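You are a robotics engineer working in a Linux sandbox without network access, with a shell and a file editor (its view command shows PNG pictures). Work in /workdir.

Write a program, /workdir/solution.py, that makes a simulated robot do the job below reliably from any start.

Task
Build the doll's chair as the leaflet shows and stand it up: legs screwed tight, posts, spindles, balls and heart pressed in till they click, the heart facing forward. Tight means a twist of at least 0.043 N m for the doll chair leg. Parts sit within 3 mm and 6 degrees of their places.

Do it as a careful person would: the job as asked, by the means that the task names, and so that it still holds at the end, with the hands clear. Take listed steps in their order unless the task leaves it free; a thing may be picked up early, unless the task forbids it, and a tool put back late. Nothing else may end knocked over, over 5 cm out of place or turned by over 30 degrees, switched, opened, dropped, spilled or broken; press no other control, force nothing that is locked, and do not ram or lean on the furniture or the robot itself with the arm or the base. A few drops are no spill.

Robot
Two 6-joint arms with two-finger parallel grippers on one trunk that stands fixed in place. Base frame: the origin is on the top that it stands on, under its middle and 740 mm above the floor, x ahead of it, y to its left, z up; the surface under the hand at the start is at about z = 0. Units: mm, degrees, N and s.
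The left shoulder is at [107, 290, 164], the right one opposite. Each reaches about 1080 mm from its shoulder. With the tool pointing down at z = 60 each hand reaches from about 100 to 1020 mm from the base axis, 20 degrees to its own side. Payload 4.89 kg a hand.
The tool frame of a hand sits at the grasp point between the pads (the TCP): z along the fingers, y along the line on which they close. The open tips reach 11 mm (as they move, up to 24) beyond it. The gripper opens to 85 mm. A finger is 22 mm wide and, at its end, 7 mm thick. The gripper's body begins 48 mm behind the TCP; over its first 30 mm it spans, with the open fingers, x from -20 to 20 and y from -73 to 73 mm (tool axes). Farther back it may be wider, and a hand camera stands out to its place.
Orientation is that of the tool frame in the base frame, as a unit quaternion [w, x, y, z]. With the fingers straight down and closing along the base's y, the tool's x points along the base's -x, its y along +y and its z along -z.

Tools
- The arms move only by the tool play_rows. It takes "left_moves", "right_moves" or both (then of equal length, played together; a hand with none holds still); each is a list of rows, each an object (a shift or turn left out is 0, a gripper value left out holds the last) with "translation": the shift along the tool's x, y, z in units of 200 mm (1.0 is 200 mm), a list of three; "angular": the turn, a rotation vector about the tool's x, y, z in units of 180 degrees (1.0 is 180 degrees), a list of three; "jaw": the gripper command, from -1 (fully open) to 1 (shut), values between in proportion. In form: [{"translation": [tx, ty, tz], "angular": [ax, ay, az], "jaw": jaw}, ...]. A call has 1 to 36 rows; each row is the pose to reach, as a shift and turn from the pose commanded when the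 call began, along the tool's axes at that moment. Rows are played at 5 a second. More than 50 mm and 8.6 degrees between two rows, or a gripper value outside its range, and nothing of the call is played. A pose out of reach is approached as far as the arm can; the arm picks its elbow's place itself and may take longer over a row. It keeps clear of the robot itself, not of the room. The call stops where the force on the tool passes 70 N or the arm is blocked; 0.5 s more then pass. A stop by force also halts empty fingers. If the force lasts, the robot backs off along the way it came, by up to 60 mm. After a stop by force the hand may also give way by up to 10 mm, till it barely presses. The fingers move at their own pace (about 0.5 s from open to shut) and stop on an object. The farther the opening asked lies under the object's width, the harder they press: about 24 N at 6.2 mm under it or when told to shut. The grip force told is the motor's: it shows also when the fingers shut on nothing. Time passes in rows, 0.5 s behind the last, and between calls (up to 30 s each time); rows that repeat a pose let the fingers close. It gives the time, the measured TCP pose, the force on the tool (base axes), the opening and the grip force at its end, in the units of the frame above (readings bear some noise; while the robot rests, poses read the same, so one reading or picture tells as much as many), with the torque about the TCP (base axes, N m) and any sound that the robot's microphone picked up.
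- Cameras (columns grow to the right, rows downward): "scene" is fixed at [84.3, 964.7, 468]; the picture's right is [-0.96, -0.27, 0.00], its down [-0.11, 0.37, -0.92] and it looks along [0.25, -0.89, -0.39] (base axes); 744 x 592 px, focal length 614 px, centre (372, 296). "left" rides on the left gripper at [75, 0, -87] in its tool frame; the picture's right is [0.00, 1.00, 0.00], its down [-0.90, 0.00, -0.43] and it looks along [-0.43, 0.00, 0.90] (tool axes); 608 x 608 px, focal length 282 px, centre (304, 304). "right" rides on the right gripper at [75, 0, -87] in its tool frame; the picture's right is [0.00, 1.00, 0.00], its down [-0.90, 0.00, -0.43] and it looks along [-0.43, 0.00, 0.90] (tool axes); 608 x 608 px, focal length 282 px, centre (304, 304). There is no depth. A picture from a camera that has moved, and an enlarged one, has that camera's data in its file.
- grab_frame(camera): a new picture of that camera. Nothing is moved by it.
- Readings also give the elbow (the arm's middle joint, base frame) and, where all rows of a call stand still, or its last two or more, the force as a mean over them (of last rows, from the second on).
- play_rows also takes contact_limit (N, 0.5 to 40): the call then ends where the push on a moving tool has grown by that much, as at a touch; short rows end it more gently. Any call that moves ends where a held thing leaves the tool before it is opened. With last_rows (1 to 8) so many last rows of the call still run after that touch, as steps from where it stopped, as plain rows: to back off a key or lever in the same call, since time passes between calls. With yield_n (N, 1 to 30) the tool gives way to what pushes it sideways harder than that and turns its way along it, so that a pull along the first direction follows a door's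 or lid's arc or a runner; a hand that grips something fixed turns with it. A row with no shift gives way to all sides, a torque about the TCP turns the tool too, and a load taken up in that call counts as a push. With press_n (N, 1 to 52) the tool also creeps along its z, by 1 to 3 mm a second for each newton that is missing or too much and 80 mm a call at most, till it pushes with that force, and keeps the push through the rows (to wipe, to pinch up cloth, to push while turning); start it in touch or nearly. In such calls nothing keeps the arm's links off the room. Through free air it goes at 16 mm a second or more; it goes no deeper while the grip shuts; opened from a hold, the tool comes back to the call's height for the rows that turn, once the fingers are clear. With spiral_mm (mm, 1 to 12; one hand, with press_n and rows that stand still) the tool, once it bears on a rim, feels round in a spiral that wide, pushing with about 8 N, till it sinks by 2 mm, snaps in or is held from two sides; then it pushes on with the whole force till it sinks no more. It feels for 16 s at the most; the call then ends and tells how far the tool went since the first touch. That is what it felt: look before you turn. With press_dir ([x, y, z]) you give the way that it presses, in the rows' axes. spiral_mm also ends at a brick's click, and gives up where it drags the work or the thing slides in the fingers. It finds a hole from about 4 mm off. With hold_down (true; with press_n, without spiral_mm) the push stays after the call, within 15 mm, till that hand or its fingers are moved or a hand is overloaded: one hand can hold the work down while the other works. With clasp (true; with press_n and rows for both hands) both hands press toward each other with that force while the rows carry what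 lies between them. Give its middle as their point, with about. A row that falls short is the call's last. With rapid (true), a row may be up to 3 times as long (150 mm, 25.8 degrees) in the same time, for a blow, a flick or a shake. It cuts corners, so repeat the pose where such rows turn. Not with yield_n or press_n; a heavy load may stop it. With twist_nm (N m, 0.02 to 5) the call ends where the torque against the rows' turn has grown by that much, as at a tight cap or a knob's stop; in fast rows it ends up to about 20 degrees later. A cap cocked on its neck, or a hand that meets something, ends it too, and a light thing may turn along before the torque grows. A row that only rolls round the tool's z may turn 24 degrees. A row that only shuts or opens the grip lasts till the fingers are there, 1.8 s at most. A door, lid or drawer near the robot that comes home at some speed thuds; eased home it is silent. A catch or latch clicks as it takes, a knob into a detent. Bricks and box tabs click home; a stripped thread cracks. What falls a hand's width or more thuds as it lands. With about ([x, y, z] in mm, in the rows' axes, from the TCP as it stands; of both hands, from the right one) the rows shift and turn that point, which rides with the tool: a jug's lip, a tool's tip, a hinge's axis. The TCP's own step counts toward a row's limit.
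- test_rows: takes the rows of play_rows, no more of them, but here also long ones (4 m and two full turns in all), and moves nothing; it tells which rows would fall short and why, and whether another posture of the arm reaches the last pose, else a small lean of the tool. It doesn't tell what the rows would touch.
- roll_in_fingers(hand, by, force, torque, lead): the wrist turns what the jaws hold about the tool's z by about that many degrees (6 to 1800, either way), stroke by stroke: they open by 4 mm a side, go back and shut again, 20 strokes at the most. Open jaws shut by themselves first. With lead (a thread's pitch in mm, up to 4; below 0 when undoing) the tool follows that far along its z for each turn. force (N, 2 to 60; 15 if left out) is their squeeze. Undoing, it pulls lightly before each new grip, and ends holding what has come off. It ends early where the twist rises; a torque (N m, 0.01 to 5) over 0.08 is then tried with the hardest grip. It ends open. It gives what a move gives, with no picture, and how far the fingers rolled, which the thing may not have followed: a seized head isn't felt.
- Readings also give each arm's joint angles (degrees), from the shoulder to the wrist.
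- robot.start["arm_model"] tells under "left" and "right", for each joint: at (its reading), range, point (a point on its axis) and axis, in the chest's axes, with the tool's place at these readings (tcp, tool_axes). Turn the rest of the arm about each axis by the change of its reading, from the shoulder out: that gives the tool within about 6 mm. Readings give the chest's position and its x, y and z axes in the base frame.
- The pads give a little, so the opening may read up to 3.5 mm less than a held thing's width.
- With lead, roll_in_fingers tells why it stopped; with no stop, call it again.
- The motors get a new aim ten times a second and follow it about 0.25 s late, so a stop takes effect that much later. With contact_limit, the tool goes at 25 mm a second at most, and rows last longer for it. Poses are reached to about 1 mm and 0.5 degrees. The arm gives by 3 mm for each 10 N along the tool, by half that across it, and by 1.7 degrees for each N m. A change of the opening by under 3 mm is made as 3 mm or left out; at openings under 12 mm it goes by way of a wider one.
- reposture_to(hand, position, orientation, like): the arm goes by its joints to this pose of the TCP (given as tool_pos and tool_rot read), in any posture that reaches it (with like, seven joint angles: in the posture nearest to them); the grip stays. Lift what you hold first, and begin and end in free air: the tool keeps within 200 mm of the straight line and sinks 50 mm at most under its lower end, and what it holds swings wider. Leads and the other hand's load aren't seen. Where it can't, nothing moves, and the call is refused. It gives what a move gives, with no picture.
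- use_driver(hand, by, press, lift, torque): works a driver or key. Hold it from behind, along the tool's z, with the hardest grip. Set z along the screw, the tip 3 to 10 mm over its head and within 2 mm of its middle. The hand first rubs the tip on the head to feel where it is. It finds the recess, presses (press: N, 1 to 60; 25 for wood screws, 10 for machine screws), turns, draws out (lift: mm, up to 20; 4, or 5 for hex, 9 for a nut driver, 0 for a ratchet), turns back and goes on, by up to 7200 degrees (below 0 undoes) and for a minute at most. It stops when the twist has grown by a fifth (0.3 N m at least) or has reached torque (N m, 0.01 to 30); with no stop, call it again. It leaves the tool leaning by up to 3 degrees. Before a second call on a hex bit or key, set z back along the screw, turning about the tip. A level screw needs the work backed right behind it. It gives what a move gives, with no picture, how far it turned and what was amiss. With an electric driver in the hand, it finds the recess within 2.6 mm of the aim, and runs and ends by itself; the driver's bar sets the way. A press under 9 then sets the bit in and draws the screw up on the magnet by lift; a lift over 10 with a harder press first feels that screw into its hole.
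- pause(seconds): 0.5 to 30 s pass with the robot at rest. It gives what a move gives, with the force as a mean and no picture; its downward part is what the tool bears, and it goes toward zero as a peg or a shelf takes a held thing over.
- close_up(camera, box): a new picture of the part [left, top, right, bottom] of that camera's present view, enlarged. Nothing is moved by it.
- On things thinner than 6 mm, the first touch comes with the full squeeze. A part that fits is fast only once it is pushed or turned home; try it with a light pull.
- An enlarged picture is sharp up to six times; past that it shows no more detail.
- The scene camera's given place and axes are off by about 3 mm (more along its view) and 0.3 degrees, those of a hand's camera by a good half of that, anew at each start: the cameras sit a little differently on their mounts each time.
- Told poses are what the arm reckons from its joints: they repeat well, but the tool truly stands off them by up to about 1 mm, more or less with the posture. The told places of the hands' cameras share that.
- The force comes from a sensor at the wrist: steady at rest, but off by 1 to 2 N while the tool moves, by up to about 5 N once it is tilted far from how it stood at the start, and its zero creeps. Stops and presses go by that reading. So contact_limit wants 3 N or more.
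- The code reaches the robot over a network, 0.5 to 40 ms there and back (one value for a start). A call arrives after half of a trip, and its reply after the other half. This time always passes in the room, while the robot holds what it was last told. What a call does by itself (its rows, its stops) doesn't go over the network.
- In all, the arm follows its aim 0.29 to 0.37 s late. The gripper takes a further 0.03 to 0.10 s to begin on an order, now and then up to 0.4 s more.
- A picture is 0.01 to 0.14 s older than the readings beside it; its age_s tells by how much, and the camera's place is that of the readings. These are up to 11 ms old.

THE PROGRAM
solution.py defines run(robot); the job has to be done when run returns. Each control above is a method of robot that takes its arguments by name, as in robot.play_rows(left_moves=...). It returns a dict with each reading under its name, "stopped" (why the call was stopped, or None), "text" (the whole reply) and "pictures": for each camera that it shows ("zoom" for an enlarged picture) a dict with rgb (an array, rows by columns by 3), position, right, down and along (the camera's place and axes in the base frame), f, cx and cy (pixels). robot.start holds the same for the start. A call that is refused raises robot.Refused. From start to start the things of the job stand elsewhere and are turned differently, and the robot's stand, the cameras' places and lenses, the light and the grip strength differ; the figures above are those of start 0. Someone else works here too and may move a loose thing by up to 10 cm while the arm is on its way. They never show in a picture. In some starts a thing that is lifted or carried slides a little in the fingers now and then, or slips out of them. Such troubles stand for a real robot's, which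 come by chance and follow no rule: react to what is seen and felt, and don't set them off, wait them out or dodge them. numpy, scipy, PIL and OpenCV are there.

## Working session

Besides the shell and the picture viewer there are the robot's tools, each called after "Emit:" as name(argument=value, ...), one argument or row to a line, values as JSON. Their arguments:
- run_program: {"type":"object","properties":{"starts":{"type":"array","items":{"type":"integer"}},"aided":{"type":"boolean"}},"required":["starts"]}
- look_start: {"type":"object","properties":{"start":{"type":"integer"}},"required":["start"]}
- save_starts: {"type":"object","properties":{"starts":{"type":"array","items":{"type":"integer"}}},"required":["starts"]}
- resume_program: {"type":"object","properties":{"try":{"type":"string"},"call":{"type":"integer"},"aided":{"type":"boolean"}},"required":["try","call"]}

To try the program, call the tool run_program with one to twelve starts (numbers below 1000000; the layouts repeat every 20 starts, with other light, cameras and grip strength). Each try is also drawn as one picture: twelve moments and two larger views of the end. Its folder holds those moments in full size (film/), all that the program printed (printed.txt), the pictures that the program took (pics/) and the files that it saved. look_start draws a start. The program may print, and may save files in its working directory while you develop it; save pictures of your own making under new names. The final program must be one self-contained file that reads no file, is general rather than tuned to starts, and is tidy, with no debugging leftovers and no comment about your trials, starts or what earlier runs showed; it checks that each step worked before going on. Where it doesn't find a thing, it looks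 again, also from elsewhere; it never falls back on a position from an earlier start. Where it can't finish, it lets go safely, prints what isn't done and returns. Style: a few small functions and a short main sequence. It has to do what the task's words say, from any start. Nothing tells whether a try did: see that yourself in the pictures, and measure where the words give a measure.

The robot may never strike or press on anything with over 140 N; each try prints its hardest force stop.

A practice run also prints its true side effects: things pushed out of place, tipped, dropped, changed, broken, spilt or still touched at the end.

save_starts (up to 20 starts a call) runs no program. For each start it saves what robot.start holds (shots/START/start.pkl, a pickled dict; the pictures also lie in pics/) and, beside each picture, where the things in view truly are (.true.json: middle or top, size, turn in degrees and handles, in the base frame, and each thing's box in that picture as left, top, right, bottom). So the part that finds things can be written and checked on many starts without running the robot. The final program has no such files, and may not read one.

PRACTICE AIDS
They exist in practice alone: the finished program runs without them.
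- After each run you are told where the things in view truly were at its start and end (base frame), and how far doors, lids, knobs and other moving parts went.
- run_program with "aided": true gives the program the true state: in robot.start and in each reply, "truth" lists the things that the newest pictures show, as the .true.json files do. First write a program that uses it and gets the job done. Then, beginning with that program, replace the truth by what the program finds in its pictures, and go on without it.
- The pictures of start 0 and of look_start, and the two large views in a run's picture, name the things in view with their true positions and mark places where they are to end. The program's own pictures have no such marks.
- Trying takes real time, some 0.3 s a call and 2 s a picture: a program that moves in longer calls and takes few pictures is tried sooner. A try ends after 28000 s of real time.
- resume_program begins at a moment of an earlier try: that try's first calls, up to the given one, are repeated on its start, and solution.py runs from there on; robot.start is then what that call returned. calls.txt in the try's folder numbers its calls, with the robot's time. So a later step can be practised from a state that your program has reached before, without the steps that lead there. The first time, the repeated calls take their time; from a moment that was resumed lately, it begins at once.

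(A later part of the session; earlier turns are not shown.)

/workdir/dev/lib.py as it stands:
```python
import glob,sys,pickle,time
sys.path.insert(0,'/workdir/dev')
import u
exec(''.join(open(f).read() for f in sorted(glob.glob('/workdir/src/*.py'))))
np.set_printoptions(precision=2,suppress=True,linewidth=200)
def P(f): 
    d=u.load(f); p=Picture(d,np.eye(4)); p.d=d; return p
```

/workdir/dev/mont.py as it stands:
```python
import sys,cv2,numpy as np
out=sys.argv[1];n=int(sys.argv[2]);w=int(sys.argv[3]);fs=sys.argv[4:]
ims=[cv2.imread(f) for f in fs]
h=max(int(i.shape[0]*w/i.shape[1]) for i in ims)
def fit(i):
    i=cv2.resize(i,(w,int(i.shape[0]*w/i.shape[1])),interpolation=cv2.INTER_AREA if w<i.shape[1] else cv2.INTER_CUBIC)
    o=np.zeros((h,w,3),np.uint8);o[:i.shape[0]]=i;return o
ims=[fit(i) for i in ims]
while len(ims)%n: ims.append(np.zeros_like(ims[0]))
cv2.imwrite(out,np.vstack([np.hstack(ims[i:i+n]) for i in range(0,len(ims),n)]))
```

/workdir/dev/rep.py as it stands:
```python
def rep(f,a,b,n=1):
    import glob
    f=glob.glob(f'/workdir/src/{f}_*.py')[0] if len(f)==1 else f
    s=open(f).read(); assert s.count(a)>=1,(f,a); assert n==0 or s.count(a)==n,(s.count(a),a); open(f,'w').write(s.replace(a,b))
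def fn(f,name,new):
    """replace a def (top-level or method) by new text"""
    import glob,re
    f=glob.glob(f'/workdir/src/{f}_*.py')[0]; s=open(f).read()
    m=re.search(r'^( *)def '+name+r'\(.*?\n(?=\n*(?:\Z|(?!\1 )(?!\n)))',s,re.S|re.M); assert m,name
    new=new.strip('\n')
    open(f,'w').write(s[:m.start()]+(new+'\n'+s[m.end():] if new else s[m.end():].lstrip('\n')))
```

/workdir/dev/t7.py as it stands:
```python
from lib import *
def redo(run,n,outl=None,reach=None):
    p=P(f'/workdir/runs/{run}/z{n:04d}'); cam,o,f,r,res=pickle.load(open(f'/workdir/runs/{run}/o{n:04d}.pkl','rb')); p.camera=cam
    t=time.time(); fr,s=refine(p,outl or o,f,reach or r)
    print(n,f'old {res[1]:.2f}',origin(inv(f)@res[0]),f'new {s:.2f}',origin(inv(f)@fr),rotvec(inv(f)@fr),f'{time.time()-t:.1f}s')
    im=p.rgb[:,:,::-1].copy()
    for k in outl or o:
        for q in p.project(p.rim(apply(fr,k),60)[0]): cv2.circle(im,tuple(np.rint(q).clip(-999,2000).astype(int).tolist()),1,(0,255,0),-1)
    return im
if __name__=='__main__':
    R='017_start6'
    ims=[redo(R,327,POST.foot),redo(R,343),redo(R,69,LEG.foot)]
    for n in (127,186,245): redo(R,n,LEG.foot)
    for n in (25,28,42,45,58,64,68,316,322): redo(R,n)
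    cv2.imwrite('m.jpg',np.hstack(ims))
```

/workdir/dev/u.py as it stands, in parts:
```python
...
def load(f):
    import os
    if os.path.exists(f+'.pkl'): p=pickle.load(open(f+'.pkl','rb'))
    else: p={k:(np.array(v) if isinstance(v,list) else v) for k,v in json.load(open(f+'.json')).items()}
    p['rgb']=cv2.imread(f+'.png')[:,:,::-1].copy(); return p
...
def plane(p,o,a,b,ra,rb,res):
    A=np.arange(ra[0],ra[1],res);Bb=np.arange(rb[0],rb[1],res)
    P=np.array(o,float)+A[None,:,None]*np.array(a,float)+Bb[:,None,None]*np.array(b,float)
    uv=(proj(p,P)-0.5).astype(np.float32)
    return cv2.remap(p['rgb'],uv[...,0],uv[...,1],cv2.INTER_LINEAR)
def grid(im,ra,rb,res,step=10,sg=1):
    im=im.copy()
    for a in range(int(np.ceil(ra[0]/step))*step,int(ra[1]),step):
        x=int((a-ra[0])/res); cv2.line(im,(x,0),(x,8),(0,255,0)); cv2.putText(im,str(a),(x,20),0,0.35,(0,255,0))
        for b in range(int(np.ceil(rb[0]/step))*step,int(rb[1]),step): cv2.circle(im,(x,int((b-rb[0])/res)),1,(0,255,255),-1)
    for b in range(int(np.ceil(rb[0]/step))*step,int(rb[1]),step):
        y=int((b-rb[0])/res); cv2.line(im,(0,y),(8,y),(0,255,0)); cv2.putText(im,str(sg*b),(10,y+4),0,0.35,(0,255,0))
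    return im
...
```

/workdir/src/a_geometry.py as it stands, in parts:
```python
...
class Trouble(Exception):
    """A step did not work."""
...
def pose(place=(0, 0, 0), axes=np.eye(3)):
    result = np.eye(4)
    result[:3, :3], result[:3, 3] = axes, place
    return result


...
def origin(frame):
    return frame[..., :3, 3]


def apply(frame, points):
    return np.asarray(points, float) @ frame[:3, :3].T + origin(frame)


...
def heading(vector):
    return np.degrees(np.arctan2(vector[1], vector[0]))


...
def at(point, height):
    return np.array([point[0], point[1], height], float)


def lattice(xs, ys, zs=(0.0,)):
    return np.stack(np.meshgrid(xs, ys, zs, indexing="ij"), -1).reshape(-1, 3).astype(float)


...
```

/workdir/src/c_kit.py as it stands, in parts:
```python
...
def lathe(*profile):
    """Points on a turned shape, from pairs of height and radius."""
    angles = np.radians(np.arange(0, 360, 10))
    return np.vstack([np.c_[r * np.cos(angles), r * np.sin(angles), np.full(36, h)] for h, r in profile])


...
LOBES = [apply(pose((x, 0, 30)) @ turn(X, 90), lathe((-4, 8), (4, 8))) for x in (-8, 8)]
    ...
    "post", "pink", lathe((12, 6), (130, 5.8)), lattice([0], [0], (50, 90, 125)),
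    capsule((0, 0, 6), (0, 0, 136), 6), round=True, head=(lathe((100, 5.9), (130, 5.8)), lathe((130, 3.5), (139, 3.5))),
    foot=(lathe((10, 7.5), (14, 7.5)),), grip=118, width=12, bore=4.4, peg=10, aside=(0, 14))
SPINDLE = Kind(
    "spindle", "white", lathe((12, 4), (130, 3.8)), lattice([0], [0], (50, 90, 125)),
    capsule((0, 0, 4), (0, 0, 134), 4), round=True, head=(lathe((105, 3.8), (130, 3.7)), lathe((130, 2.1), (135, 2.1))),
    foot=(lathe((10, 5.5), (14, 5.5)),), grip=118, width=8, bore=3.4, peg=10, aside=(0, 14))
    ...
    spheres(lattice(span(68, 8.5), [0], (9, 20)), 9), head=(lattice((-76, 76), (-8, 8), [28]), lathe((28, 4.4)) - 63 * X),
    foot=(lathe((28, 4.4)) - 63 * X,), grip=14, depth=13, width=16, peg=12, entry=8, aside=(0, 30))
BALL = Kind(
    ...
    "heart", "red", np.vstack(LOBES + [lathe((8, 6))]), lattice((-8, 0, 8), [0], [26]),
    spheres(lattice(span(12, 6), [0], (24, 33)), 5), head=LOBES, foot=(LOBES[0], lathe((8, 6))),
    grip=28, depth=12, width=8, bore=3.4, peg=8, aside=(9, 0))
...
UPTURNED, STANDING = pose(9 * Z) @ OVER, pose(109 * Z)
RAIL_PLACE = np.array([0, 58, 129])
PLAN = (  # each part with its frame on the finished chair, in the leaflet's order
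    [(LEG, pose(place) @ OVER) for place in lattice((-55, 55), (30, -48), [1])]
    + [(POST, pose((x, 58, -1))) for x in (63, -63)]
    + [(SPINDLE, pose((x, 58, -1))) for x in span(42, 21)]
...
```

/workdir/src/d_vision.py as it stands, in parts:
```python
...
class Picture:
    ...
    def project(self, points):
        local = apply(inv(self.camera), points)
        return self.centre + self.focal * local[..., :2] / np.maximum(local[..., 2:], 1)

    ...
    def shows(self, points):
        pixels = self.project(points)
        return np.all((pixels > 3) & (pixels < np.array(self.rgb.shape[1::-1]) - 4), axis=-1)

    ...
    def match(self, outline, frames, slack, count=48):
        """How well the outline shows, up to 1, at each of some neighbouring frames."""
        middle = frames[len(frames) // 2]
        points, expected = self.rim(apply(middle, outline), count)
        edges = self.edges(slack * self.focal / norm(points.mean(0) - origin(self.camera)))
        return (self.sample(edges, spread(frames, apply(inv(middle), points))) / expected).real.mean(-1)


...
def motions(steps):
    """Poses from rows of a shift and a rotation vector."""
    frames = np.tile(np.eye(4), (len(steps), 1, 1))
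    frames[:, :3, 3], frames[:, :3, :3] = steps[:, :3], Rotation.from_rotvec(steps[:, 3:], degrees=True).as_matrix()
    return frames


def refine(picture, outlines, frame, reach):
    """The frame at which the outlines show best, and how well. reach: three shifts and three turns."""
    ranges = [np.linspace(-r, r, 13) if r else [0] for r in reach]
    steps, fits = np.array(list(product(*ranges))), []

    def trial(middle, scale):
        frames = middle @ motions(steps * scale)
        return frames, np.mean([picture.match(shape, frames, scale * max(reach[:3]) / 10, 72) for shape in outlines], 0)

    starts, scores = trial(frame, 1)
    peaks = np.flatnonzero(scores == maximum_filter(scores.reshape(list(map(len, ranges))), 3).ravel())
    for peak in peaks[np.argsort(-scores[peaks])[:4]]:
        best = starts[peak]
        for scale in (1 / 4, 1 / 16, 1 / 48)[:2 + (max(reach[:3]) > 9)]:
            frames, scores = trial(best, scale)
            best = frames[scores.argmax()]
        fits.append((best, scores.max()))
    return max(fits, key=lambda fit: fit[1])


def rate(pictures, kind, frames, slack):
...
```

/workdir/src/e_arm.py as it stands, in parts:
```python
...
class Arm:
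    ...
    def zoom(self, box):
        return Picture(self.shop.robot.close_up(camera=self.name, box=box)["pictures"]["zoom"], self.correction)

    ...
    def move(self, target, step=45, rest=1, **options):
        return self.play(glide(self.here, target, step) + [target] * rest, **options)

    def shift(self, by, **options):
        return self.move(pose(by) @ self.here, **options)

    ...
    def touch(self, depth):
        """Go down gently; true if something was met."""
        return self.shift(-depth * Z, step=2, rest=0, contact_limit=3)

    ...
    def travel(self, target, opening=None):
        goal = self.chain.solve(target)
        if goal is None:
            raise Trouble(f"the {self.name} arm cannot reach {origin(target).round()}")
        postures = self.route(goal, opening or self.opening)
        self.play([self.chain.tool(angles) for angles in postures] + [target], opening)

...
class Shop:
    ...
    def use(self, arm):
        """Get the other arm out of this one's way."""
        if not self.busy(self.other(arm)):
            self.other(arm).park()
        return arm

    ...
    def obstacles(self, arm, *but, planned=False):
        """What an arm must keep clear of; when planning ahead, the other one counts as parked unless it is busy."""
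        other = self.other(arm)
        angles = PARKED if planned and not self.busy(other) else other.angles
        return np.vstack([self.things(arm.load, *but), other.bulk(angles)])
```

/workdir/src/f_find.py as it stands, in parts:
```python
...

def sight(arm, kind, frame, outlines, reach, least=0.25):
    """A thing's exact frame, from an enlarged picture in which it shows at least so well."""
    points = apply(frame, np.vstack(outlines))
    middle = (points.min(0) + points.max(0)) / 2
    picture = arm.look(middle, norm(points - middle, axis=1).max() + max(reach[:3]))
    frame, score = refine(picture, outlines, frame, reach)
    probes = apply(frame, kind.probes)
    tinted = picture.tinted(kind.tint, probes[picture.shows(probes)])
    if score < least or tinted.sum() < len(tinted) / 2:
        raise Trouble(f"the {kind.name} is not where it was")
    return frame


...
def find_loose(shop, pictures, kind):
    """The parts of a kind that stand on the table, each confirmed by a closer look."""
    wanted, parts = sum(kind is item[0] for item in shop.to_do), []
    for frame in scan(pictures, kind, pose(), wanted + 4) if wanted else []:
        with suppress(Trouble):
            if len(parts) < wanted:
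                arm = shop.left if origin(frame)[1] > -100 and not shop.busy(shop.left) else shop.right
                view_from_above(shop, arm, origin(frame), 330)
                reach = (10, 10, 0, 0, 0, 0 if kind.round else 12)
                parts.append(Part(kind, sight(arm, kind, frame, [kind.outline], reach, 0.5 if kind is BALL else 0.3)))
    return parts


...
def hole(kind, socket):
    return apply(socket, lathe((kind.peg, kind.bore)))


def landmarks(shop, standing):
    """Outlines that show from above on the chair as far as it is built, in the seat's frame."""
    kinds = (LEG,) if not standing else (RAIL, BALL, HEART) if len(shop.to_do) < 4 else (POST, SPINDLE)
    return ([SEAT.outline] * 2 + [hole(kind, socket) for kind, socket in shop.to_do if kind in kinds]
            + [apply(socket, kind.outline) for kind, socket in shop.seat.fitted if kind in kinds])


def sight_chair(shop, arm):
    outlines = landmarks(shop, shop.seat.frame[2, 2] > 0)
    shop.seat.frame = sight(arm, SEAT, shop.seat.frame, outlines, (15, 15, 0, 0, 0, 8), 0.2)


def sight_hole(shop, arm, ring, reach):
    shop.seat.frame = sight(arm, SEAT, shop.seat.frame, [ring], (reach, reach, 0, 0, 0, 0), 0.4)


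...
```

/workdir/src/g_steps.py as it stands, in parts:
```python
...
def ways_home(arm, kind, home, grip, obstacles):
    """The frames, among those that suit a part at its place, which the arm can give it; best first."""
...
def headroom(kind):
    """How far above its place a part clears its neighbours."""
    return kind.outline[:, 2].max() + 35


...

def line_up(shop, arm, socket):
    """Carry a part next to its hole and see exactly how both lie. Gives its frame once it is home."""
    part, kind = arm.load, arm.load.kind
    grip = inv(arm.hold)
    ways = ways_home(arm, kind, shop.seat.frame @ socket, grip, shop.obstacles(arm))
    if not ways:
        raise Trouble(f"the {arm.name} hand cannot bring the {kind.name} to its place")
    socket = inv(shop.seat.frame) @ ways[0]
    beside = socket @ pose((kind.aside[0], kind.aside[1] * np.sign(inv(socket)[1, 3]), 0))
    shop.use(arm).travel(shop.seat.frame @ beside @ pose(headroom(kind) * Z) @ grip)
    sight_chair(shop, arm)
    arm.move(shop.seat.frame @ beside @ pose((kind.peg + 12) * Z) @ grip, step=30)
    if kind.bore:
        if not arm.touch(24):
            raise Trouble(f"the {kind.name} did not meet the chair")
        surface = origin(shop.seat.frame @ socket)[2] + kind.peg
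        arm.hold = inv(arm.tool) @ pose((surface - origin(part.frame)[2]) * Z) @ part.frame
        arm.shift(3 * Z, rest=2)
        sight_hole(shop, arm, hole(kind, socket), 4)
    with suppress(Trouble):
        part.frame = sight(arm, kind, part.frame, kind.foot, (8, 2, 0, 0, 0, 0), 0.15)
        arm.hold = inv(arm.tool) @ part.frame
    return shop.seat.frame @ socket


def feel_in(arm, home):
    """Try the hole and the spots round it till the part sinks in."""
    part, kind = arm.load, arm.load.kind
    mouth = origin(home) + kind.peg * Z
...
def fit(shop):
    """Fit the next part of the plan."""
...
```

```bash
cd /workdir/dev && python3 - <<'E'
from rep import *
fn('e','look','''
    def look(self, points, margin):
        """An enlarged picture of some points and so many mm round them."""
        local, size = apply(inv(self.tool), points), self.lens.rgb.shape[0]
        pixels = self.lens.project(local[:, None] + lattice((-margin, margin), (-margin, margin))).reshape(-1, 2)
        half = int(np.clip(np.ptp(pixels, axis=0).max() / 2 + 4, 50, size // 2))
        column, row = ((pixels.min(0) + pixels.max(0)) / 2).clip(half, size - half).astype(int).tolist()
        return self.zoom([column - half, row - half, column + half, row + half])
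''')
rep('f','''    points = apply(frame, np.vstack(outlines))
    middle = (points.min(0) + points.max(0)) / 2
    picture = arm.look(middle, norm(points - middle, axis=1).max() + max(reach[:3]))
''','''    picture = arm.look(apply(frame, np.vstack(outlines)), max(reach[:3]))
''')
rep('f','[kind.outline], reach, 0.5','kind.head, reach, 0.5')
rep('c','head=LOBES, foot=(LOBES[0], lathe((8, 6))),','head=(np.vstack(LOBES),), foot=LOBES[:1],')
rep('c','head=(lathe((100, 5.9), (130, 5.8)), lathe((130, 3.5), (139, 3.5)))','head=(lathe((10, 7.5), (14, 7.5)), lathe((130, 5.7)), lathe((130, 3.5), (138, 3.5), (142, 2)))')
rep('c','head=(lathe((105, 3.8), (130, 3.7)), lathe((130, 2.1), (135, 2.1)))','head=(lathe((10, 5.5), (14, 5.5)), lathe((130, 3.7)), lathe((130, 2.4), (134, 2.4), (138, 0.8)))')
rep('c','peg=10, aside=(0, 14))\nRAIL','peg=10, aside=(0, 37))\nRAIL')
fn('d','refine','''
def refine(picture, outlines, frame, reach):
    """The frame at which the outlines show best, and how well. reach: three shifts and three turns."""
    ranges = [np.linspace(-r, r, 13) if r else [0] for r in reach]
    steps, fits = np.array(list(product(*ranges))), []

    def trial(middle, scale):
        frames = middle @ motions(steps * scale)
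        return frames, np.mean([picture.match(shape, frames, scale * max(reach[:3]) / 10, 72) for shape in outlines], 0)

    starts, rough = trial(frame, 1)
    peaks = np.flatnonzero(rough == maximum_filter(rough.reshape(list(map(len, ranges))), 3).ravel())
    for peak in peaks[np.argsort(-rough[peaks])[:4]]:
        best = starts[peak]
        for scale in (1 / 4, 1 / 16, 1 / 48)[:2 + (max(reach[:3]) > 9)]:
            frames, scores = trial(best, scale)
            best = frames[scores.argmax()]
        fits.append((rough[peak] / 2 + scores.max(), best, scores.max()))
    return max(fits, key=lambda fit: fit[0])[1:]
''')
fn('g','line_up','''
def line_up(shop, arm, socket):
    """Carry a part next to its hole and see exactly how both lie. Gives its frame once it is home."""
    part, kind, seat = arm.load, arm.load.kind, shop.seat
    ways = ways_home(arm, kind, seat.frame @ socket, inv(arm.hold), shop.obstacles(arm))
    if not ways:
        raise Trouble(f"the {arm.name} hand cannot bring the {kind.name} to its place")
    socket = inv(seat.frame) @ ways[0]
    aside = np.multiply(kind.aside, (1, np.sign(inv(socket)[1, 3])))

    def beside(offset, rise):
        return seat.frame @ socket @ pose(at(offset, kind.peg + rise)) @ inv(arm.hold)

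    shop.use(arm).travel(beside(aside, headroom(kind) - kind.peg))
    sight_chair(shop, arm)
    arm.move(beside(aside, 14), step=30, rest=2)
    if kind.bore:
        sight_hole(shop, arm, hole(kind, socket), 4)
        arm.move(beside(aside.clip(-14, 14), 14))
        if not arm.touch(26):
            raise Trouble(f"the {kind.name} did not meet the chair")
        arm.hold = inv(arm.tool) @ pose(origin(beside(aside, 0) - arm.tool) * Z) @ part.frame
        arm.shift(3 * Z, rest=2)
    with suppress(Trouble):
        part.frame = sight(arm, kind, part.frame, kind.foot, (8, 2, 0, 0, 0, 0), 0.15)
        arm.hold = inv(arm.tool) @ part.frame
    return seat.frame @ socket
''')
E
ls ../runs/019_start6/state*; ./mk runs/019_start6/state0091.pkl; tail -3 ../runs/019_start6/calls.txt | cut -c1-100
```

```text
../runs/019_start6/state0049.pkl
../runs/019_start6/state0070.pkl
../runs/019_start6/state0091.pkl
1242 solution.py
417 792.4 s play_rows
418 794.1 s play_rows
419 800.7 s play_rows
```

Emit:
resume_program(
  try="runs/019_start6",
  call=388,
  aided=true,
)

```text
start 6: the program ran to its end; ended at 1259 s after 363 calls; force stops 0; side effects: ch crest is still touched; picture: runs/020_start6/film.png
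truly, at the start (base frame, mm): doll chair seat middle [352.0, 95.0, 9.0], turned 84.0 degrees; chair top rail middle [396.0, -128.0, 14.0], turned 71.0 degrees; doll chair leg middle [289.0, 408.0, 65.0], turned -77.0 degrees; doll chair leg middle [302.0, 349.0, 65.0], turned -77.0 degrees; doll chair leg middle [348.0, 421.0, 65.0], turned -77.0 degrees; doll chair leg middle [361.0, 362.0, 65.0], turned -77.0 degrees; chair back post middle [229.0, -50.0, 81.0], turned 97.0 degrees; chair back post middle [240.0, -139.0, 81.0], turned 97.0 degrees; chair spindle middle [234.0, -95.0, 79.0], turned 97.0 degrees; chair spindle middle [176.0, -34.0, 79.0], turned 97.0 degrees; chair spindle middle [182.0, -79.0, 79.0], turned 97.0 degrees; chair spindle middle [188.0, -123.0, 79.0], turned 97.0 degrees; chair spindle middle [193.0, -168.0, 79.0], turned 97.0 degrees; chair ball finial middle [496.0, 319.0, 13.0], turned -120.0 degrees; chair ball finial middle [252.0, 248.0, 13.0], turned -159.0 degrees; wooden heart middle [500.0, 448.0, 19.0], turned -178.0 degrees
truly, at the end (base frame, mm): doll chair seat middle [340.0, 86.0, 109.0], turned 79.0 degrees; chair top rail middle [-12.0, -259.0, 476.0], turned -85.0 degrees; doll chair leg middle [398.0, 131.0, 55.0], turned -73.0 degrees; doll chair leg middle [378.0, 23.0, 55.0], turned -57.0 degrees; doll chair leg middle [321.0, 146.0, 55.0], turned -57.0 degrees; doll chair leg middle [301.0, 38.0, 55.0], turned -57.0 degrees; chair back post middle [275.0, 34.0, 179.0], turned 78.0 degrees; chair back post middle [298.0, 158.0, 179.0], turned 63.0 degrees; chair spindle middle [286.0, 96.0, 177.0], turned 174.0 degrees; chair spindle middle [283.0, 76.0, 177.0], turned 94.0 degrees; chair spindle middle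 [290.0, 117.0, 177.0], turned 94.0 degrees; chair spindle middle [294.0, 137.0, 177.0], turned 112.0 degrees; chair spindle middle [279.0, 55.0, 177.0], turned 107.0 degrees; chair ball finial middle [496.0, 319.0, 13.0], turned -120.0 degrees; chair ball finial middle [252.0, 248.0, 13.0], turned -159.0 degrees; wooden heart middle [500.0, 448.0, 19.0], turned -178.0 degrees
lean 0
[103|896]  sight pick r spindle  s=0.27 d=[-0.4 -2.3  0. ] r=[ 0.  0. -0.] at [ 187.1 -122.    10. ] err=[ 0.1  1.  -0. ] dyaw=0.0 tilt=0
[109|908]  sight sight_chair r seat  s=0.33 d=[-0.7 -0.6  0. ] r=[0.  0.  0.3] at [345.9  85.4 109. ] err=[ 1.9 -0.6  0. ] dyaw=-0.2 tilt=0
[111|912]  sight sight_hole r seat  s=0.91 d=[1.1 0.4 0. ] r=[ 0.  0. -0.] at [345.7  86.5 109. ] err=[1.7 0.5 0. ] dyaw=-0.2 tilt=0
[115|917]  sight line_up r spindle  s=0.35 d=[-1.1  0.8 -0. ] r=[-0. -0. -0.] at [308.2 135.  121.1] err=[-0.8  0.8  0.1] dyaw=0.0 tilt=0
[118|921]  in after 3 calls, off [-0.   0.6  5.2]
[120|923]     ['press', 'press_home'] ['heard: snap']
[123|928] DONE 11 real 347s
[123|928] grip 0s right top rail [ 395.5 -126.5    0. ] lean 0
[125|932]  sight pick r top rail  s=0.53 d=[-2.7 -0.3  0. ] r=[ 0.  0. -0.] at [ 394.9 -129.2    0. ] err=[-1.1 -1.2 -0. ] dyaw=0.1 tilt=0
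[131|943]  sight sight_chair r seat  s=0.29 d=[-3.3 -1.9  0. ] r=[ 0.   0.  -1.7] at [347.1  83.  109. ] err=[ 3.1 -3.   0. ] dyaw=-1.9 tilt=0
[133|945]  sight line_up r top rail  s=0.48 d=[ 0.6  0.8 -0. ] r=[-0.  0.  0.] at [318.5  88.9 264.2] err=[-0.5 -0.2  0.2] dyaw=-0.1 tilt=0
the top rail did not find its hole; looking again
[246|1099]  sight find_loose r top rail NONE s=0.15 d=[9.  8.5 0. ] r=[ 0.   0.  -9.2] at [335.6  69.3   0. ] err=[ -60.4   -6.7 -304. ] dyaw=-19.4 tilt=0
[248|1102]  sight find_loose r top rail NONE s=0.17 d=[-10.6   6.2   0. ] r=[ 0.   0.  -6.4] at [247.9 277.9   0. ] err=[ -95.1  148.9 -304. ] dyaw=-15.8 tilt=0
[250|1106]  sight find_loose r top rail NONE s=0.18 d=[-8.2 -2.5  0. ] r=[  0.    0.  -10.8] at [610.2 -71.6   0. ] err=[   8.2   53.4 -299. ] dyaw=78.8 tilt=0
[252|1109]  sight find_loose r top rail NONE s=0.18 d=[-8.7 -7.   0. ] r=[0.  0.  2.5] at [362. 165.   0.] err=[ -15.   49. -302.] dyaw=50.3 tilt=1
[254|1112]  sight find_loose r top rail NONE s=0.18 d=[-9.4  9.7  0. ] r=[ 0.   0.  -8.7] at [577.4  -3.7   0. ] err=[   9.4   42.3 -299. ] dyaw=80.9 tilt=0
[254|1112] survey 59s 1475 leg  [320 388]; seat [347  83]; top  [569 -45]; ball [252 248]; ball [496 319]; hear [507 448]; spin [208 -96]
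[256|1115]  sight sight_chair r seat  s=0.34 d=[6.  0.7 0. ] r=[0.  0.  3.3] at [347.6  89.1 109. ] err=[4.6 2.1 0. ] dyaw=1.4 tilt=0
[258|1118]  sight line_up r top rail  s=0.29 d=[-0.2 -0.8  0. ] r=[-0.  0. -0.] at [318.7  93.4 264.2] err=[0.7 1.4 2.2] dyaw=-0.5 tilt=0
Stopped: the top rail did not find its hole. Not fitted: top rail, ball, ball, heart.
```

```bash
cd /workdir && R=runs/020_start6; grep -E 'pick|in after|hole|snap' $R/printed.txt | cut -c1-170 | head -20; python3 dev/mont.py dev/m.jpg 4 450 $R/o0103.jpg $R/o0131.jpg $R/o0133.jpg $R/o0256.jpg; grep -E '^\[(13[4-9]|14[0-9])\|' $R/moves.txt | sed 's/stopped in row.*held/STOP held/' | cut -c1-230
```

```text
[4|749]  sight pick r spindle  s=0.28 d=[-0.9  0.8  0. ] r=[ 0.  0. -0.] at [ 192.6 -167.1   10. ] err=[-0.4  0.9  0. ] dyaw=0.0 tilt=0
[12|764]  sight sight_hole r seat  s=0.91 d=[0.2 0.4 0. ] r=[ 0.  0. -0.] at [346.   86.3 109. ] err=[2.  0.3 0. ] dyaw=-0.3 tilt=0
[20|774]  in after 4 calls, off [1.1 0.1 4.8]
[21|774]     ['press', 'press_home'] ['heard: snap']
[26|783]  sight pick r spindle  s=0.30 d=[ 0.4 -3.1  0. ] r=[0. 0. 0.] at [176.1 -33.1  10. ] err=[0.1 0.9 0. ] dyaw=0.0 tilt=0
[34|797]  sight sight_hole r seat  s=0.90 d=[0.4 0.4 0. ] r=[ 0.  0. -0.] at [346.1  85.9 109. ] err=[ 2.1 -0.1  0. ] dyaw=-0.8 tilt=0
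[41|807]  in after 3 calls, off [ 0.4 -0.1  5.1]
[42|807]     ['press', 'press_home'] ['heard: snap']
[47|815]  sight pick r spindle NONE s=0.25 d=[ 0.  -0.6  0. ] r=[ 0.  0. -0.] at [ 187.3 -122.2   10. ] err=[0.3 0.8 0. ] dyaw=0.0 tilt=0
[58|828]  sight pick r spindle  s=0.29 d=[ 1.7 -0.5  0. ] r=[ 0.  0. -0.] at [234.6 -94.   10. ] err=[ 0.6  1.  -0. ] dyaw=0.0 tilt=0
[66|842]  sight sight_hole r seat  s=0.90 d=[0.  0.2 0. ] r=[ 0.  0. -0.] at [345.8  85.9 109. ] err=[ 1.8 -0.1  0. ] dyaw=-0.8 tilt=0
[74|853]  in after 4 calls, off [ 0.4 -0.1  4.5]
[76|854]     ['press', 'press_home'] ['heard: snap']
[81|863]  sight pick r spindle  s=0.28 d=[-1.7 -0.5  0. ] r=[ 0.  0. -0.] at [181.2 -77.7  10. ] err=[-0.8  1.3 -0. ] dyaw=0.0 tilt=0
[89|877]  sight sight_hole r seat  s=0.92 d=[0.8 0.9 0. ] r=[0. 0. 0.] at [345.4  86.2 109. ] err=[1.4 0.2 0. ] dyaw=-0.4 tilt=0
[96|886]  in after 3 calls, off [-0.1  0.1  5.1]
[98|888]     ['press', 'press_home'] ['heard: snap']
[103|896]  sight pick r spindle  s=0.27 d=[-0.4 -2.3  0. ] r=[ 0.  0. -0.] at [ 187.1 -122.    10. ] err=[ 0.1  1.  -0. ] dyaw=0.0 tilt=0
[111|912]  sight sight_hole r seat  s=0.91 d=[1.1 0.4 0. ] r=[ 0.  0. -0.] at [345.7  86.5 109. ] err=[1.7 0.5 0. ] dyaw=-0.2 tilt=0
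[118|921]  in after 3 calls, off [-0.   0.6  5.2]
[134|947.0] r settle<feel_in  p=[291.0, 94.1, 279.1] q6=-27.0 F=[0.3, 0.6, -0.7] T=[-0.07, 0.03, 0.0] w=15.8 g=22.6  held err=[-1.  -0.4  0.1] dyaw=-0.1 tilt=0
[135|948.3] r settle<feel_in  p=[290.8, 92.2, 279.0] q6=-27.1 F=[-0.3, 1.0, -0.7] T=[-0.13, -0.02, 0.01] w=15.8 g=22.2  held err=[-1.2 -0.3  0. ] dyaw=-0.1 tilt=0
[136|949.5] r settle<feel_in  p=[291.0, 93.5, 279.5] q6=-27.1 F=[0.0, 0.7, -0.3] T=[-0.08, -0.01, 0.01] w=15.8 g=22.7  held err=[-1.  -0.  -0.5] dyaw=-0.1 tilt=0
[137|951.3] r touch<feel_in {'contact_limit': 3} p=[291.2, 93.8, 274.0] q6=-27.2 F=[-0.2, 0.1, -0.4] T=[-0.03, -0.03, 0.01] w=15.8 g=23.1 STOP held err=[-0.8  0.3  0. ] dyaw=0.0 tilt=4
[138|952.2] r feel_in<feel_in  p=[290.3, 92.9, 278.8] q6=-27.2 F=[0.0, 0.8, -0.6] T=[-0.12, -0.02, 0.02] w=15.8 g=23.0  held err=[-0.7  0.4 -0.2] dyaw=0.0 tilt=4
[139|953.5] r settle<feel_in  p=[291.5, 94.0, 279.3] q6=-27.2 F=[-0.2, 0.7, -0.7] T=[-0.09, -0.02, 0.01] w=15.8 g=22.4  held err=[-0.5  0.5 -0.7] dyaw=0.0 tilt=4
[140|955.4] r touch<feel_in {'contact_limit': 3} p=[291.3, 94.1, 271.6] q6=-27.2 F=[0.2, -0.2, -0.2] T=[-0.01, 0.04, 0.01] w=15.8 g=23.1 STOP held err=[-0.7  0.6 -0.4] dyaw=0.0 tilt=5
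[141|956.3] r feel_in<feel_in  p=[290.7, 93.3, 279.1] q6=-27.2 F=[0.0, 0.5, -0.8] T=[-0.08, -0.04, 0.01] w=15.8 g=22.7  held err=[-1.3 -0.2  0.1] dyaw=0.0 tilt=5
[142|957.6] r settle<feel_in  p=[291.1, 92.9, 278.8] q6=-27.3 F=[-0.2, 0.3, -0.9] T=[-0.04, -0.01, 0.0] w=15.8 g=23.0  held err=[-0.9  0.4 -0.2] dyaw=0.0 tilt=5
[143|958.9] r settle<feel_in  p=[291.4, 92.8, 279.9] q6=-27.3 F=[0.1, 0.3, -1.0] T=[-0.03, 0.03, -0.02] w=15.8 g=22.8  held err=[-0.6  0.3 -0.1] dyaw=0.0 tilt=5
[144|960.2] r settle<feel_in  p=[291.4, 91.5, 279.1] q6=-27.3 F=[0.4, 2.0, 0.7] T=[-0.15, 0.06, -0.01] w=15.8 g=22.5  held err=[-0.6 -0.   0.1] dyaw=0.0 tilt=5
[145|962.1] r touch<feel_in {'contact_limit': 3} p=[290.7, 92.2, 271.2] q6=-27.3 F=[0.3, 1.3, 1.1] T=[0.09, -0.08, 0.0] w=15.8 g=22.9 STOP held err=[-1.3  0.8  0.2] dyaw=0.0 tilt=5
[146|963.0] r feel_in<feel_in  p=[291.4, 91.6, 279.3] q6=-27.4 F=[-0.3, 1.1, -1.4] T=[0.01, -0.06, 0.0] w=15.8 g=22.5  held err=[-0.6  0.1  0.3] dyaw=0.0 tilt=5
[147|964.3] r settle<feel_in  p=[291.7, 93.6, 278.7] q6=-27.2 F=[-0.4, -0.1, -0.6] T=[-0.04, -0.02, -0.01] w=15.8 g=22.8  held err=[-0.3  0.1 -0.3] dyaw=-0.1 tilt=5
[148|966.2] r touch<feel_in {'contact_limit': 3} p=[291.4, 93.6, 271.4] q6=-27.3 F=[-0.3, 0.2, -0.2] T=[-0.04, 0.01, 0.0] w=15.8 g=23.0 STOP held err=[-0.6  0.1 -0.6] dyaw=0.0 tilt=5
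[149|967.1] r feel_in<feel_in  p=[292.1, 94.1, 278.6] q6=-27.3 F=[-0.7, -0.1, -1.5] T=[-0.1, -0.04, 0.0] w=15.8 g=23.2  held err=[-0.9  0.6 -0.4] dyaw=0.0 tilt=5
```

View /workdir/dev/m.jpg

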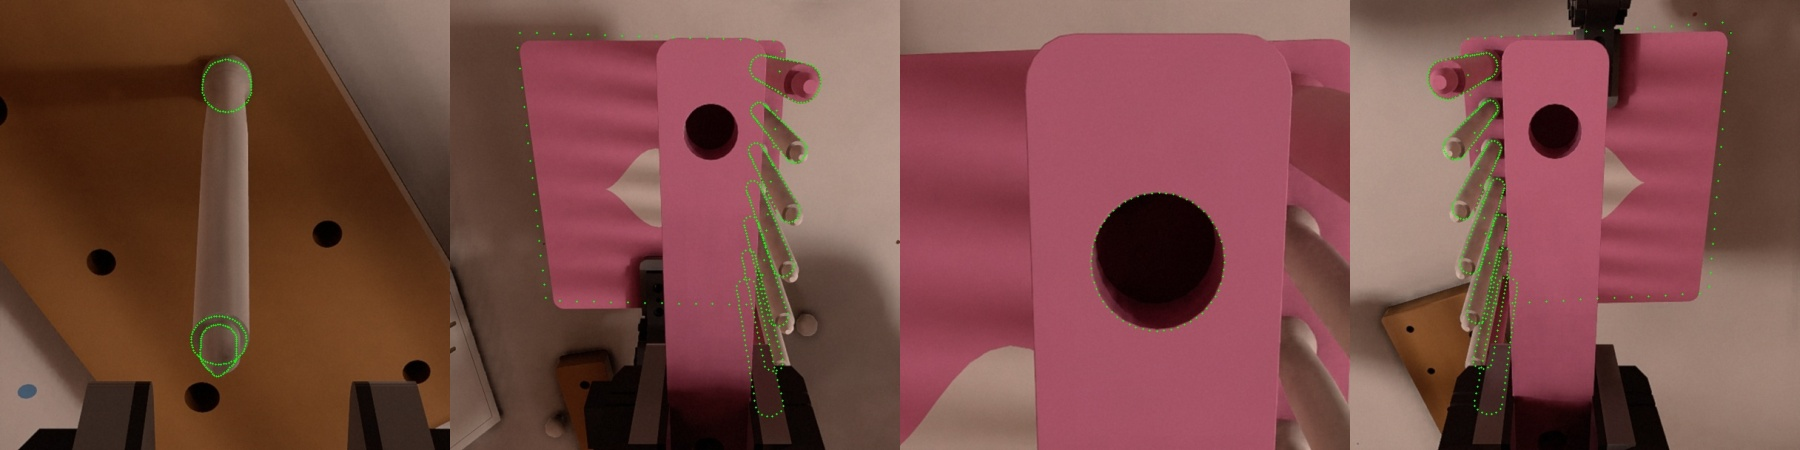

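```bash
cd /workdir/dev && python3 - <<'E'
from rep import *
rep('c','[0, 58, 129]','[0, 55, 129]'); rep('c','(x, 58, -1)','(x, 55, -1)',2)
rep('c','aside=(0, 30)','aside=(58, 32)')
rep('f','[apply(socket, kind.outline) for kind, socket in shop.seat.fitted if kind in kinds]','[apply(socket, shape) for kind, socket in shop.seat.fitted if kind in kinds for shape in kind.head[-2:]]')
rep('f','least=0.25','least=0.18')
import pickle,numpy as np,glob
f=sorted(glob.glob('/workdir/runs/020_start6/state*'))[-1];print(f)
E
./mk runs/020_start6/state0123.pkl; grep -n . ../runs/020_start6/calls.txt | sed -n '506,514p'
```

```text
/workdir/runs/020_start6/state0123.pkl
1242 solution.py
506:506 921.2 s play_rows
507:507 922.7 s play_rows
508:508 924.2 s play_rows
509:509 925.7 s play_rows
510:510 926.8 s play_rows
511:511 928.1 s play_rows
512:512 931.8 s play_rows
513:513 931.8 s close_up
514:514 933.1 s play_rows
```

Emit:
resume_program(
  try="runs/020_start6",
  call=511,
  aided=true,
)

```text
start 6: the program ran to its end; ended at 1045 s after 71 calls; force stops 0; side effects: ch ball is still touched; picture: runs/021_start6/film.png
truly, at the start (base frame, mm): doll chair seat middle [352.0, 95.0, 9.0], turned 84.0 degrees; chair top rail middle [396.0, -128.0, 14.0], turned 71.0 degrees; doll chair leg middle [289.0, 408.0, 65.0], turned -77.0 degrees; doll chair leg middle [302.0, 349.0, 65.0], turned -77.0 degrees; doll chair leg middle [348.0, 421.0, 65.0], turned -77.0 degrees; doll chair leg middle [361.0, 362.0, 65.0], turned -77.0 degrees; chair back post middle [229.0, -50.0, 81.0], turned 97.0 degrees; chair back post middle [240.0, -139.0, 81.0], turned 97.0 degrees; chair spindle middle [234.0, -95.0, 79.0], turned 97.0 degrees; chair spindle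 middle [176.0, -34.0, 79.0], turned 97.0 degrees; chair spindle middle [182.0, -79.0, 79.0], turned 97.0 degrees; chair spindle middle [188.0, -123.0, 79.0], turned 97.0 degrees; chair spindle middle [193.0, -168.0, 79.0], turned 97.0 degrees; chair ball finial middle [496.0, 319.0, 13.0], turned -120.0 degrees; chair ball finial middle [252.0, 248.0, 13.0], turned -159.0 degrees; wooden heart middle [500.0, 448.0, 19.0], turned -178.0 degrees
truly, at the end (base frame, mm): doll chair seat middle [344.0, 86.0, 109.0], turned 81.0 degrees; chair top rail middle [290.0, 95.0, 252.0], turned 81.0 degrees; doll chair leg middle [400.0, 133.0, 55.0], turned -71.0 degrees; doll chair leg middle [383.0, 25.0, 55.0], turned -56.0 degrees; doll chair leg middle [323.0, 145.0, 55.0], turned -56.0 degrees; doll chair leg middle [306.0, 37.0, 55.0], turned -56.0 degrees; chair back post middle [280.0, 33.0, 179.0], turned 80.0 degrees; chair back post middle [299.0, 157.0, 179.0], turned 64.0 degrees; chair spindle middle [290.0, 95.0, 177.0], turned -173.0 degrees; chair spindle middle [286.0, 74.0, 177.0], turned 95.0 degrees; chair spindle middle [293.0, 116.0, 177.0], turned 95.0 degrees; chair spindle middle [296.0, 137.0, 177.0], turned 113.0 degrees; chair spindle middle [283.0, 54.0, 177.0], turned 109.0 degrees; chair ball finial middle [-11.0, 257.0, 469.0], turned -126.0 degrees; chair ball finial middle [252.0, 248.0, 13.0], turned -159.0 degrees; wooden heart middle [500.0, 448.0, 19.0], turned -178.0 degrees
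[2|928] grip 0s right top rail [ 395.5 -126.5    0. ] lean 0
[4|932]  sight pick r top rail  s=0.58 d=[-2.6 -0.3  0. ] r=[0.  0.  0.1] at [ 394.9 -129.     0. ] err=[-1.1 -1.  -0. ] dyaw=0.2 tilt=0
[10|943]  sight sight_chair r seat  s=0.20 d=[-0.1  1.2  0. ] r=[0.  0.  0.3] at [344.5  86.7 109. ] err=[0.5 0.7 0. ] dyaw=0.1 tilt=0
[12|946]  sight line_up r top rail  s=0.49 d=[ 0.6  2.2 -0. ] r=[ 0. -0. -0.] at [328.4 149.3 263.7] err=[-1.5 -0.7 -0.3] dyaw=-0.1 tilt=1
[26|965]  in after 14 calls, off [-0.5  0.9  2.1]
[31|972] DONE 12 real 247s
[35|985] grip 0s right ball [495.8 318.6   0. ] lean 0
[35|985] grip 10s right ball [495.8 318.6   0. ] lean 0
[37|991]  sight pick r ball  s=0.48 d=[-0.1  0.7  0. ] r=[0. 0. 0.] at [495.4 319.2   0. ] err=[-0.6  0.2  0. ] dyaw=0.0 tilt=0
a finger met something at the ball; looking again
[60|1023]  sight find_loose l ball  s=0.79 d=[-0.6 -0.3  0. ] r=[0. 0. 0.] at [251.4 247.7   0. ] err=[-0.6 -0.3  0. ] dyaw=0.0 tilt=0
[62|1026]  sight find_loose l ball  s=0.75 d=[-2.1 -3.5  0. ] r=[0. 0. 0.] at [495.9 318.5   0. ] err=[-0.1 -0.5  0. ] dyaw=0.0 tilt=0
[62|1026] survey 27s 1675 leg  [320 388]; hear [507 448]; spin [208 -96]; ball [251 248]; ball [496 318]; seat [333  74]
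[62|1026] grip 0s left ball [495.9 318.5   0. ] lean 0
[64|1030]  sight pick l ball  s=0.40 d=[-1.1  0.3  0. ] r=[0. 0. 0.] at [494.8 318.8   0. ] err=[-1.2 -0.2  0. ] dyaw=0.0 tilt=0
[70|1041]  sight sight_chair l seat NONE s=0.15 d=[ 6.2 13.8  0. ] r=[ 0.   0.  -7.4] at [341.8  85.9 109. ] err=[-2.2 -0.1  0. ] dyaw=80.9 tilt=0
Stopped: the seat is not where it was. Not fitted: ball, ball, heart.
```

```bash
cd /workdir && R=runs/021_start6; python3 dev/mont.py dev/m.jpg 4 450 $R/o0010.jpg $R/o0012.jpg $R/o0037.jpg $R/o0064.jpg; cat > dev/mv <<'E'
#!/bin/bash
# mv run from to
awk -v a=$2 -v b=$3 -F'[[|]' '$2>=a && $2<=b' /workdir/runs/$1*/moves.txt | sed -E "s/stopped in row.*(held)/STOP held/; s/stopped in row.*/STOP/; s/\{'(contact_limit|press_n)': /{/; s/, /,/g; s/ +/ /g" | cut -c1-200
E
chmod +x dev/mv; dev/mv 021 7 40
```

```text
[7|937.7] r grasp<pick p=[394.0,-129.0,27.0] q6=-47.8 F=[-0.2,0.2,0.9] T=[-0.07,-0.02,0.02] w=15.8 g=23.4 
[8|939.0] r pick<fit p=[393.9,-129.2,46.7] q6=-47.8 F=[0.1,0.7,-0.7] T=[-0.09,0.02,0.0] w=15.8 g=23.0 held err=[ 0.8 -1.2 -0.3] dyaw=0.2 tilt=0
[9|942.7] r travel<line_up p=[333.3,146.0,329.0] q6=-29.0 F=[0.0,0.4,0.0] T=[-0.08,0.0,0.02] w=15.8 g=23.1 held err=[ 1.1 -1.9 -0. ] dyaw=-0.1 tilt=1
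[11|946.2] r line_up<fit p=[329.8,148.2,290.7] q6=-28.6 F=[0.1,0.4,-0.1] T=[-0.07,0.02,0.0] w=15.8 g=22.9 held err=[ 0.6 -1.7 -0.3] dyaw=-0.1 tilt=1
[13|947.9] r settle<feel_in p=[291.6,93.8,279.3] q6=-29.0 F=[-0.2,0.9,-0.3] T=[-0.13,-0.01,0.0] w=15.8 g=22.9 held err=[-1.7 -0.2 0.3] dyaw=-0.1 tilt=1
[14|949.2] r settle<feel_in p=[291.7,93.9,279.3] q6=-29.0 F=[-0.1,1.0,-0.4] T=[-0.15,0.01,0.0] w=15.8 g=22.8 held err=[-1.6 -0. 0.3] dyaw=-0.1 tilt=1
[15|950.8] r touch<feel_in {3} p=[291.4,94.4,275.1] q6=-29.0 F=[-0.6,0.5,-0.1] T=[-0.08,-0.04,0.02] w=15.8 g=22.7 STOP held err=[-0.9 -0.5 0.1] dyaw=-0.0 tilt=1
[16|951.7] r feel_in<feel_in p=[292.0,93.2,279.1] q6=-29.0 F=[0.0,0.6,-0.8] T=[-0.11,0.0,0.0] w=15.8 g=22.7 held err=[-1.3 -0.7 0.1] dyaw=-0.1 tilt=1
[17|953.0] r settle<feel_in p=[291.5,95.5,278.8] q6=-28.9 F=[-0.2,0.4,-0.7] T=[-0.06,-0.03,-0.01] w=15.8 g=22.5 held err=[-1.8 -0.4 -0.2] dyaw=-0.1 tilt=1
[18|954.3] r settle<feel_in p=[291.5,94.0,279.8] q6=-29.0 F=[-0.5,0.6,-0.6] T=[-0.1,-0.06,-0.01] w=15.8 g=22.8 held err=[-0.8 0.1 -0.2] dyaw=-0.1 tilt=1
[19|955.6] r settle<feel_in p=[291.7,95.3,279.6] q6=-28.9 F=[0.3,0.4,-0.3] T=[-0.08,0.05,0.01] w=15.8 g=23.1 held err=[-1.6 -0.6 -0.4] dyaw=-0.1 tilt=1
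[20|957.1] r touch<feel_in {3} p=[291.5,95.0,275.3] q6=-28.9 F=[-0.6,0.1,-0.5] T=[-0.13,0.02,0.04] w=15.8 g=23.4 STOP held err=[-0.8 -1. 0.3] dyaw=-0.0 tilt=1
[21|958.0] r feel_in<feel_in p=[291.6,95.0,279.3] q6=-28.9 F=[-0.1,0.7,-0.7] T=[-0.11,-0.01,-0.01] w=15.8 g=22.8 held err=[-0.7 0.1 0.3] dyaw=-0.1 tilt=1
[22|959.3] r settle<feel_in p=[291.8,93.1,279.1] q6=-29.1 F=[0.1,0.3,-0.5] T=[-0.05,0.03,-0.01] w=15.8 g=22.6 held err=[-1.5 0.2 0.1] dyaw=-0.1 tilt=1
[23|960.6] r touch<feel_in {3} p=[292.0,93.1,277.1] q6=-29.1 F=[0.1,0.4,0.7] T=[-0.05,0.03,0.0] w=15.8 g=23.1 STOP held err=[-1.3 -0.8 0.1] dyaw=-0.0 tilt=1
[24|961.5] r feel_in<feel_in p=[291.1,92.3,279.0] q6=-29.0 F=[-0.1,0.2,-0.8] T=[-0.02,0.01,0.0] w=15.8 g=22.5 held err=[-1.2 -0.7 0. ] dyaw=-0.1 tilt=1
[25|962.9] r settle<feel_in p=[290.4,93.3,279.9] q6=-28.9 F=[-0.6,0.3,-0.9] T=[-0.04,-0.08,0.0] w=15.8 g=22.4 held err=[-0.9 -0.6 -0.1] dyaw=-0.1 tilt=1
[26|964.9] r touch<feel_in {3} p=[290.6,93.7,267.1] q6=-28.9 F=[-0.3,0.5,-0.5] T=[-0.08,0.03,0.02] w=15.8 g=23.3 held err=[-1.7 -0.3 0.1] dyaw=-0.0 tilt=1
[27|966.1] r touch<seat_rail {3} p=[290.5,94.0,265.2] q6=-28.9 F=[-0.5,0.4,0.0] T=[-0.05,-0.02,0.03] w=15.8 g=22.2 STOP held err=[-1.8 0.1 0.2] dyaw=-0.0 tilt=0
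[28|967.6] r press<seat_rail {12} p=[290.3,94.5,265.0] q6=-28.8 F=[-1.4,-1.2,11.0] T=[-0.06,-0.03,0.02] w=15.8 g=22.8 held err=[-1. -0.4 0. ] dyaw=-0.1 tilt=0
[29|969.1] r press<fit {1} p=[290.6,94.1,265.1] q6=-29.0 F=[-1.0,0.5,2.5] T=[-0.03,0.0,0.04] w=15.8 g=23.5 held err=[-1.7 -0.8 0.1] dyaw=-0.0 tilt=0
[30|970.2] r release<fit p=[290.5,94.3,263.9] q6=-28.9 F=[-0.2,0.6,-0.3] T=[-0.1,-0.02,0.02] w=25.6 g=0.0 
[31|971.5] r fit p=[290.5,93.7,319.4] q6=-28.9 F=[-0.5,0.4,-0.8] T=[-0.07,-0.05,0.01] w=25.6 g=0.1 
[32|975.3] r travel<park p=[-11.8,-258.4,490.3] q6=9.9 F=[-0.1,1.1,-0.4] T=[-0.15,0.0,0.02] w=25.6 g=0.0 
[33|976.4] l release<let_go_of_chair p=[355.8,150.7,109.1] q6=-90.3 F=[-0.3,-1.0,4.1] T=[0.64,-0.13,-0.02] w=42.8 g=0.1 
[34|978.1] l let_go_of_chair<choose_grip p=[364.8,204.5,109.4] q6=-90.2 F=[-0.2,-1.1,3.5] T=[0.55,-0.1,-0.05] w=42.8 g=0.0 
[35|984.7] l travel<park p=[-12.7,258.0,489.4] q6=-50.0 F=[-0.7,-0.7,0.1] T=[0.12,-0.11,-0.02] w=42.8 g=0.0 
[36|990.9] r travel<pick p=[494.4,319.1,93.0] q6=20.4 F=[0.1,0.2,0.0] T=[-0.03,0.03,0.01] w=32.4 g=0.1 
[38|992.1] r pick<fit p=[495.4,318.7,89.5] q6=20.3 F=[0.3,0.4,0.3] T=[-0.06,0.05,0.01] w=32.4 g=0.0 
[39|995.2] r pick<fit {6} p=[495.0,319.8,43.5] q6=20.3 F=[0.3,-0.8,1.5] T=[-0.06,-0.01,0.04] w=32.4 g=0.2 STOP
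[40|1000.8] r travel<look_round p=[376.9,-217.3,426.9] q6=11.1 F=[0.5,0.5,-0.3] T=[-0.07,0.06,0.02] w=32.4 g=0.0 
```

View /workdir/dev/m.jpg

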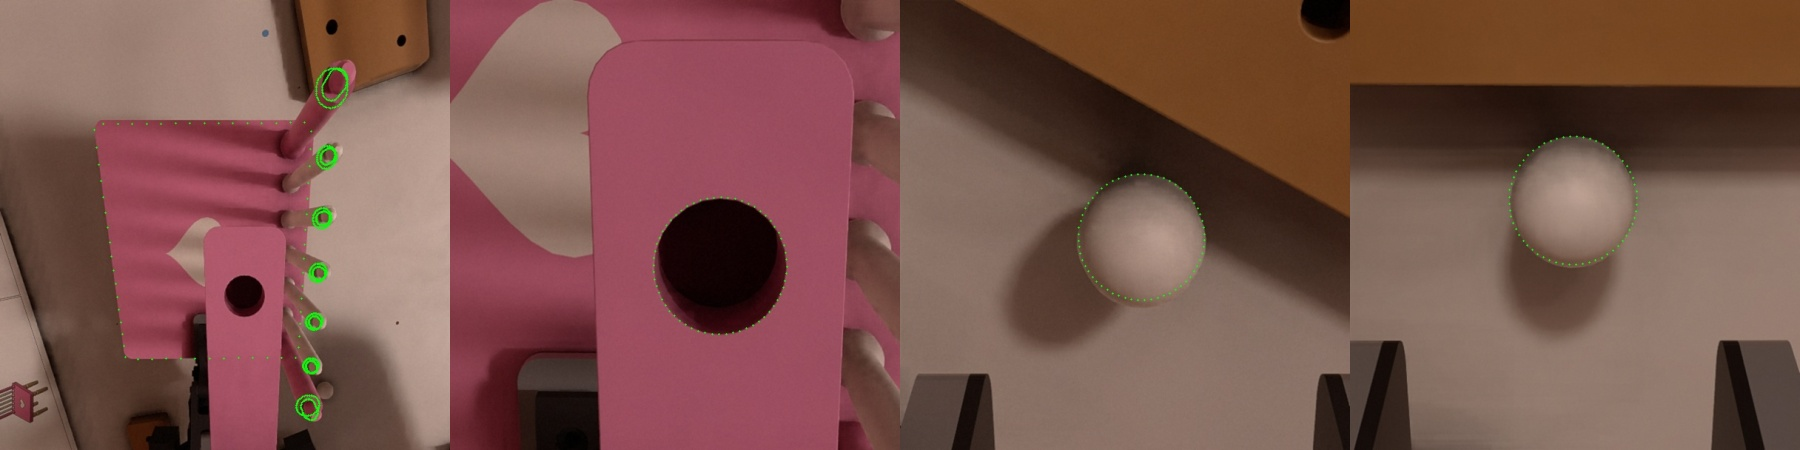

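```bash
cd /workdir/dev && cat > t6.py <<'E'
from t7 import *
run='021_start6';n=10
p=P(f'/workdir/runs/{run}/z{n:04d}'); cam,o,f,r,res=pickle.load(open(f'/workdir/runs/{run}/o{n:04d}.pkl','rb')); p.camera=cam
print(p.d.get('age_s'),origin(cam))
for dz in (0,2,4,6,8):
    fr,s=refine(p,o[2:],pose(dz*Z)@res[0],(5,5,0,0,0,2)); print(dz,s,origin(fr),heading(fr[:,0]))
ims=[redo(run,n,o[2:],(5,5,0,0,0,2))]
d=u.load('/workdir/runs/019_start6/z0030')
for f in sorted(glob.glob('/workdir/runs/019_start6/z00[012]*.png')):
    q=P(f[:-4])
    if q.shows(np.array([460,320,20.])) and q.focal<600: d=q.d
im=u.plane(d,[460,320,20],X,Y,(-76,76),(-76,76),0.25); ims.append(u.grid(im[:,:,::-1].copy(),(-76,76),(-76,76),0.25))
cv2.imwrite('m.jpg',cv2.resize(np.hstack(ims),None,fx=1.5,fy=1.5))
E
python3 t6.py
```

```text
0.041 [322.21  71.1  416.49]
0 0.19352954867694713 [343.75  87.83 109.  ] 81.76388888888889
2 0.30389298894789957 [342.95  85.73 111.  ] 80.82638888888889
4 0.40014307168936175 [343.2  85.6 113. ] 80.86805555555556
6 0.309564938934536 [343.52  85.28 115.  ] 80.78472222222221
8 0.22710073552237103 [344.07  85.14 117.  ] 81.11805555555556
10 old 0.20 [-0.08  1.19  0.  ] new 0.21 [-2.64  2.17  0.  ] [ 0.    0.   -0.77] 1.2s
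```

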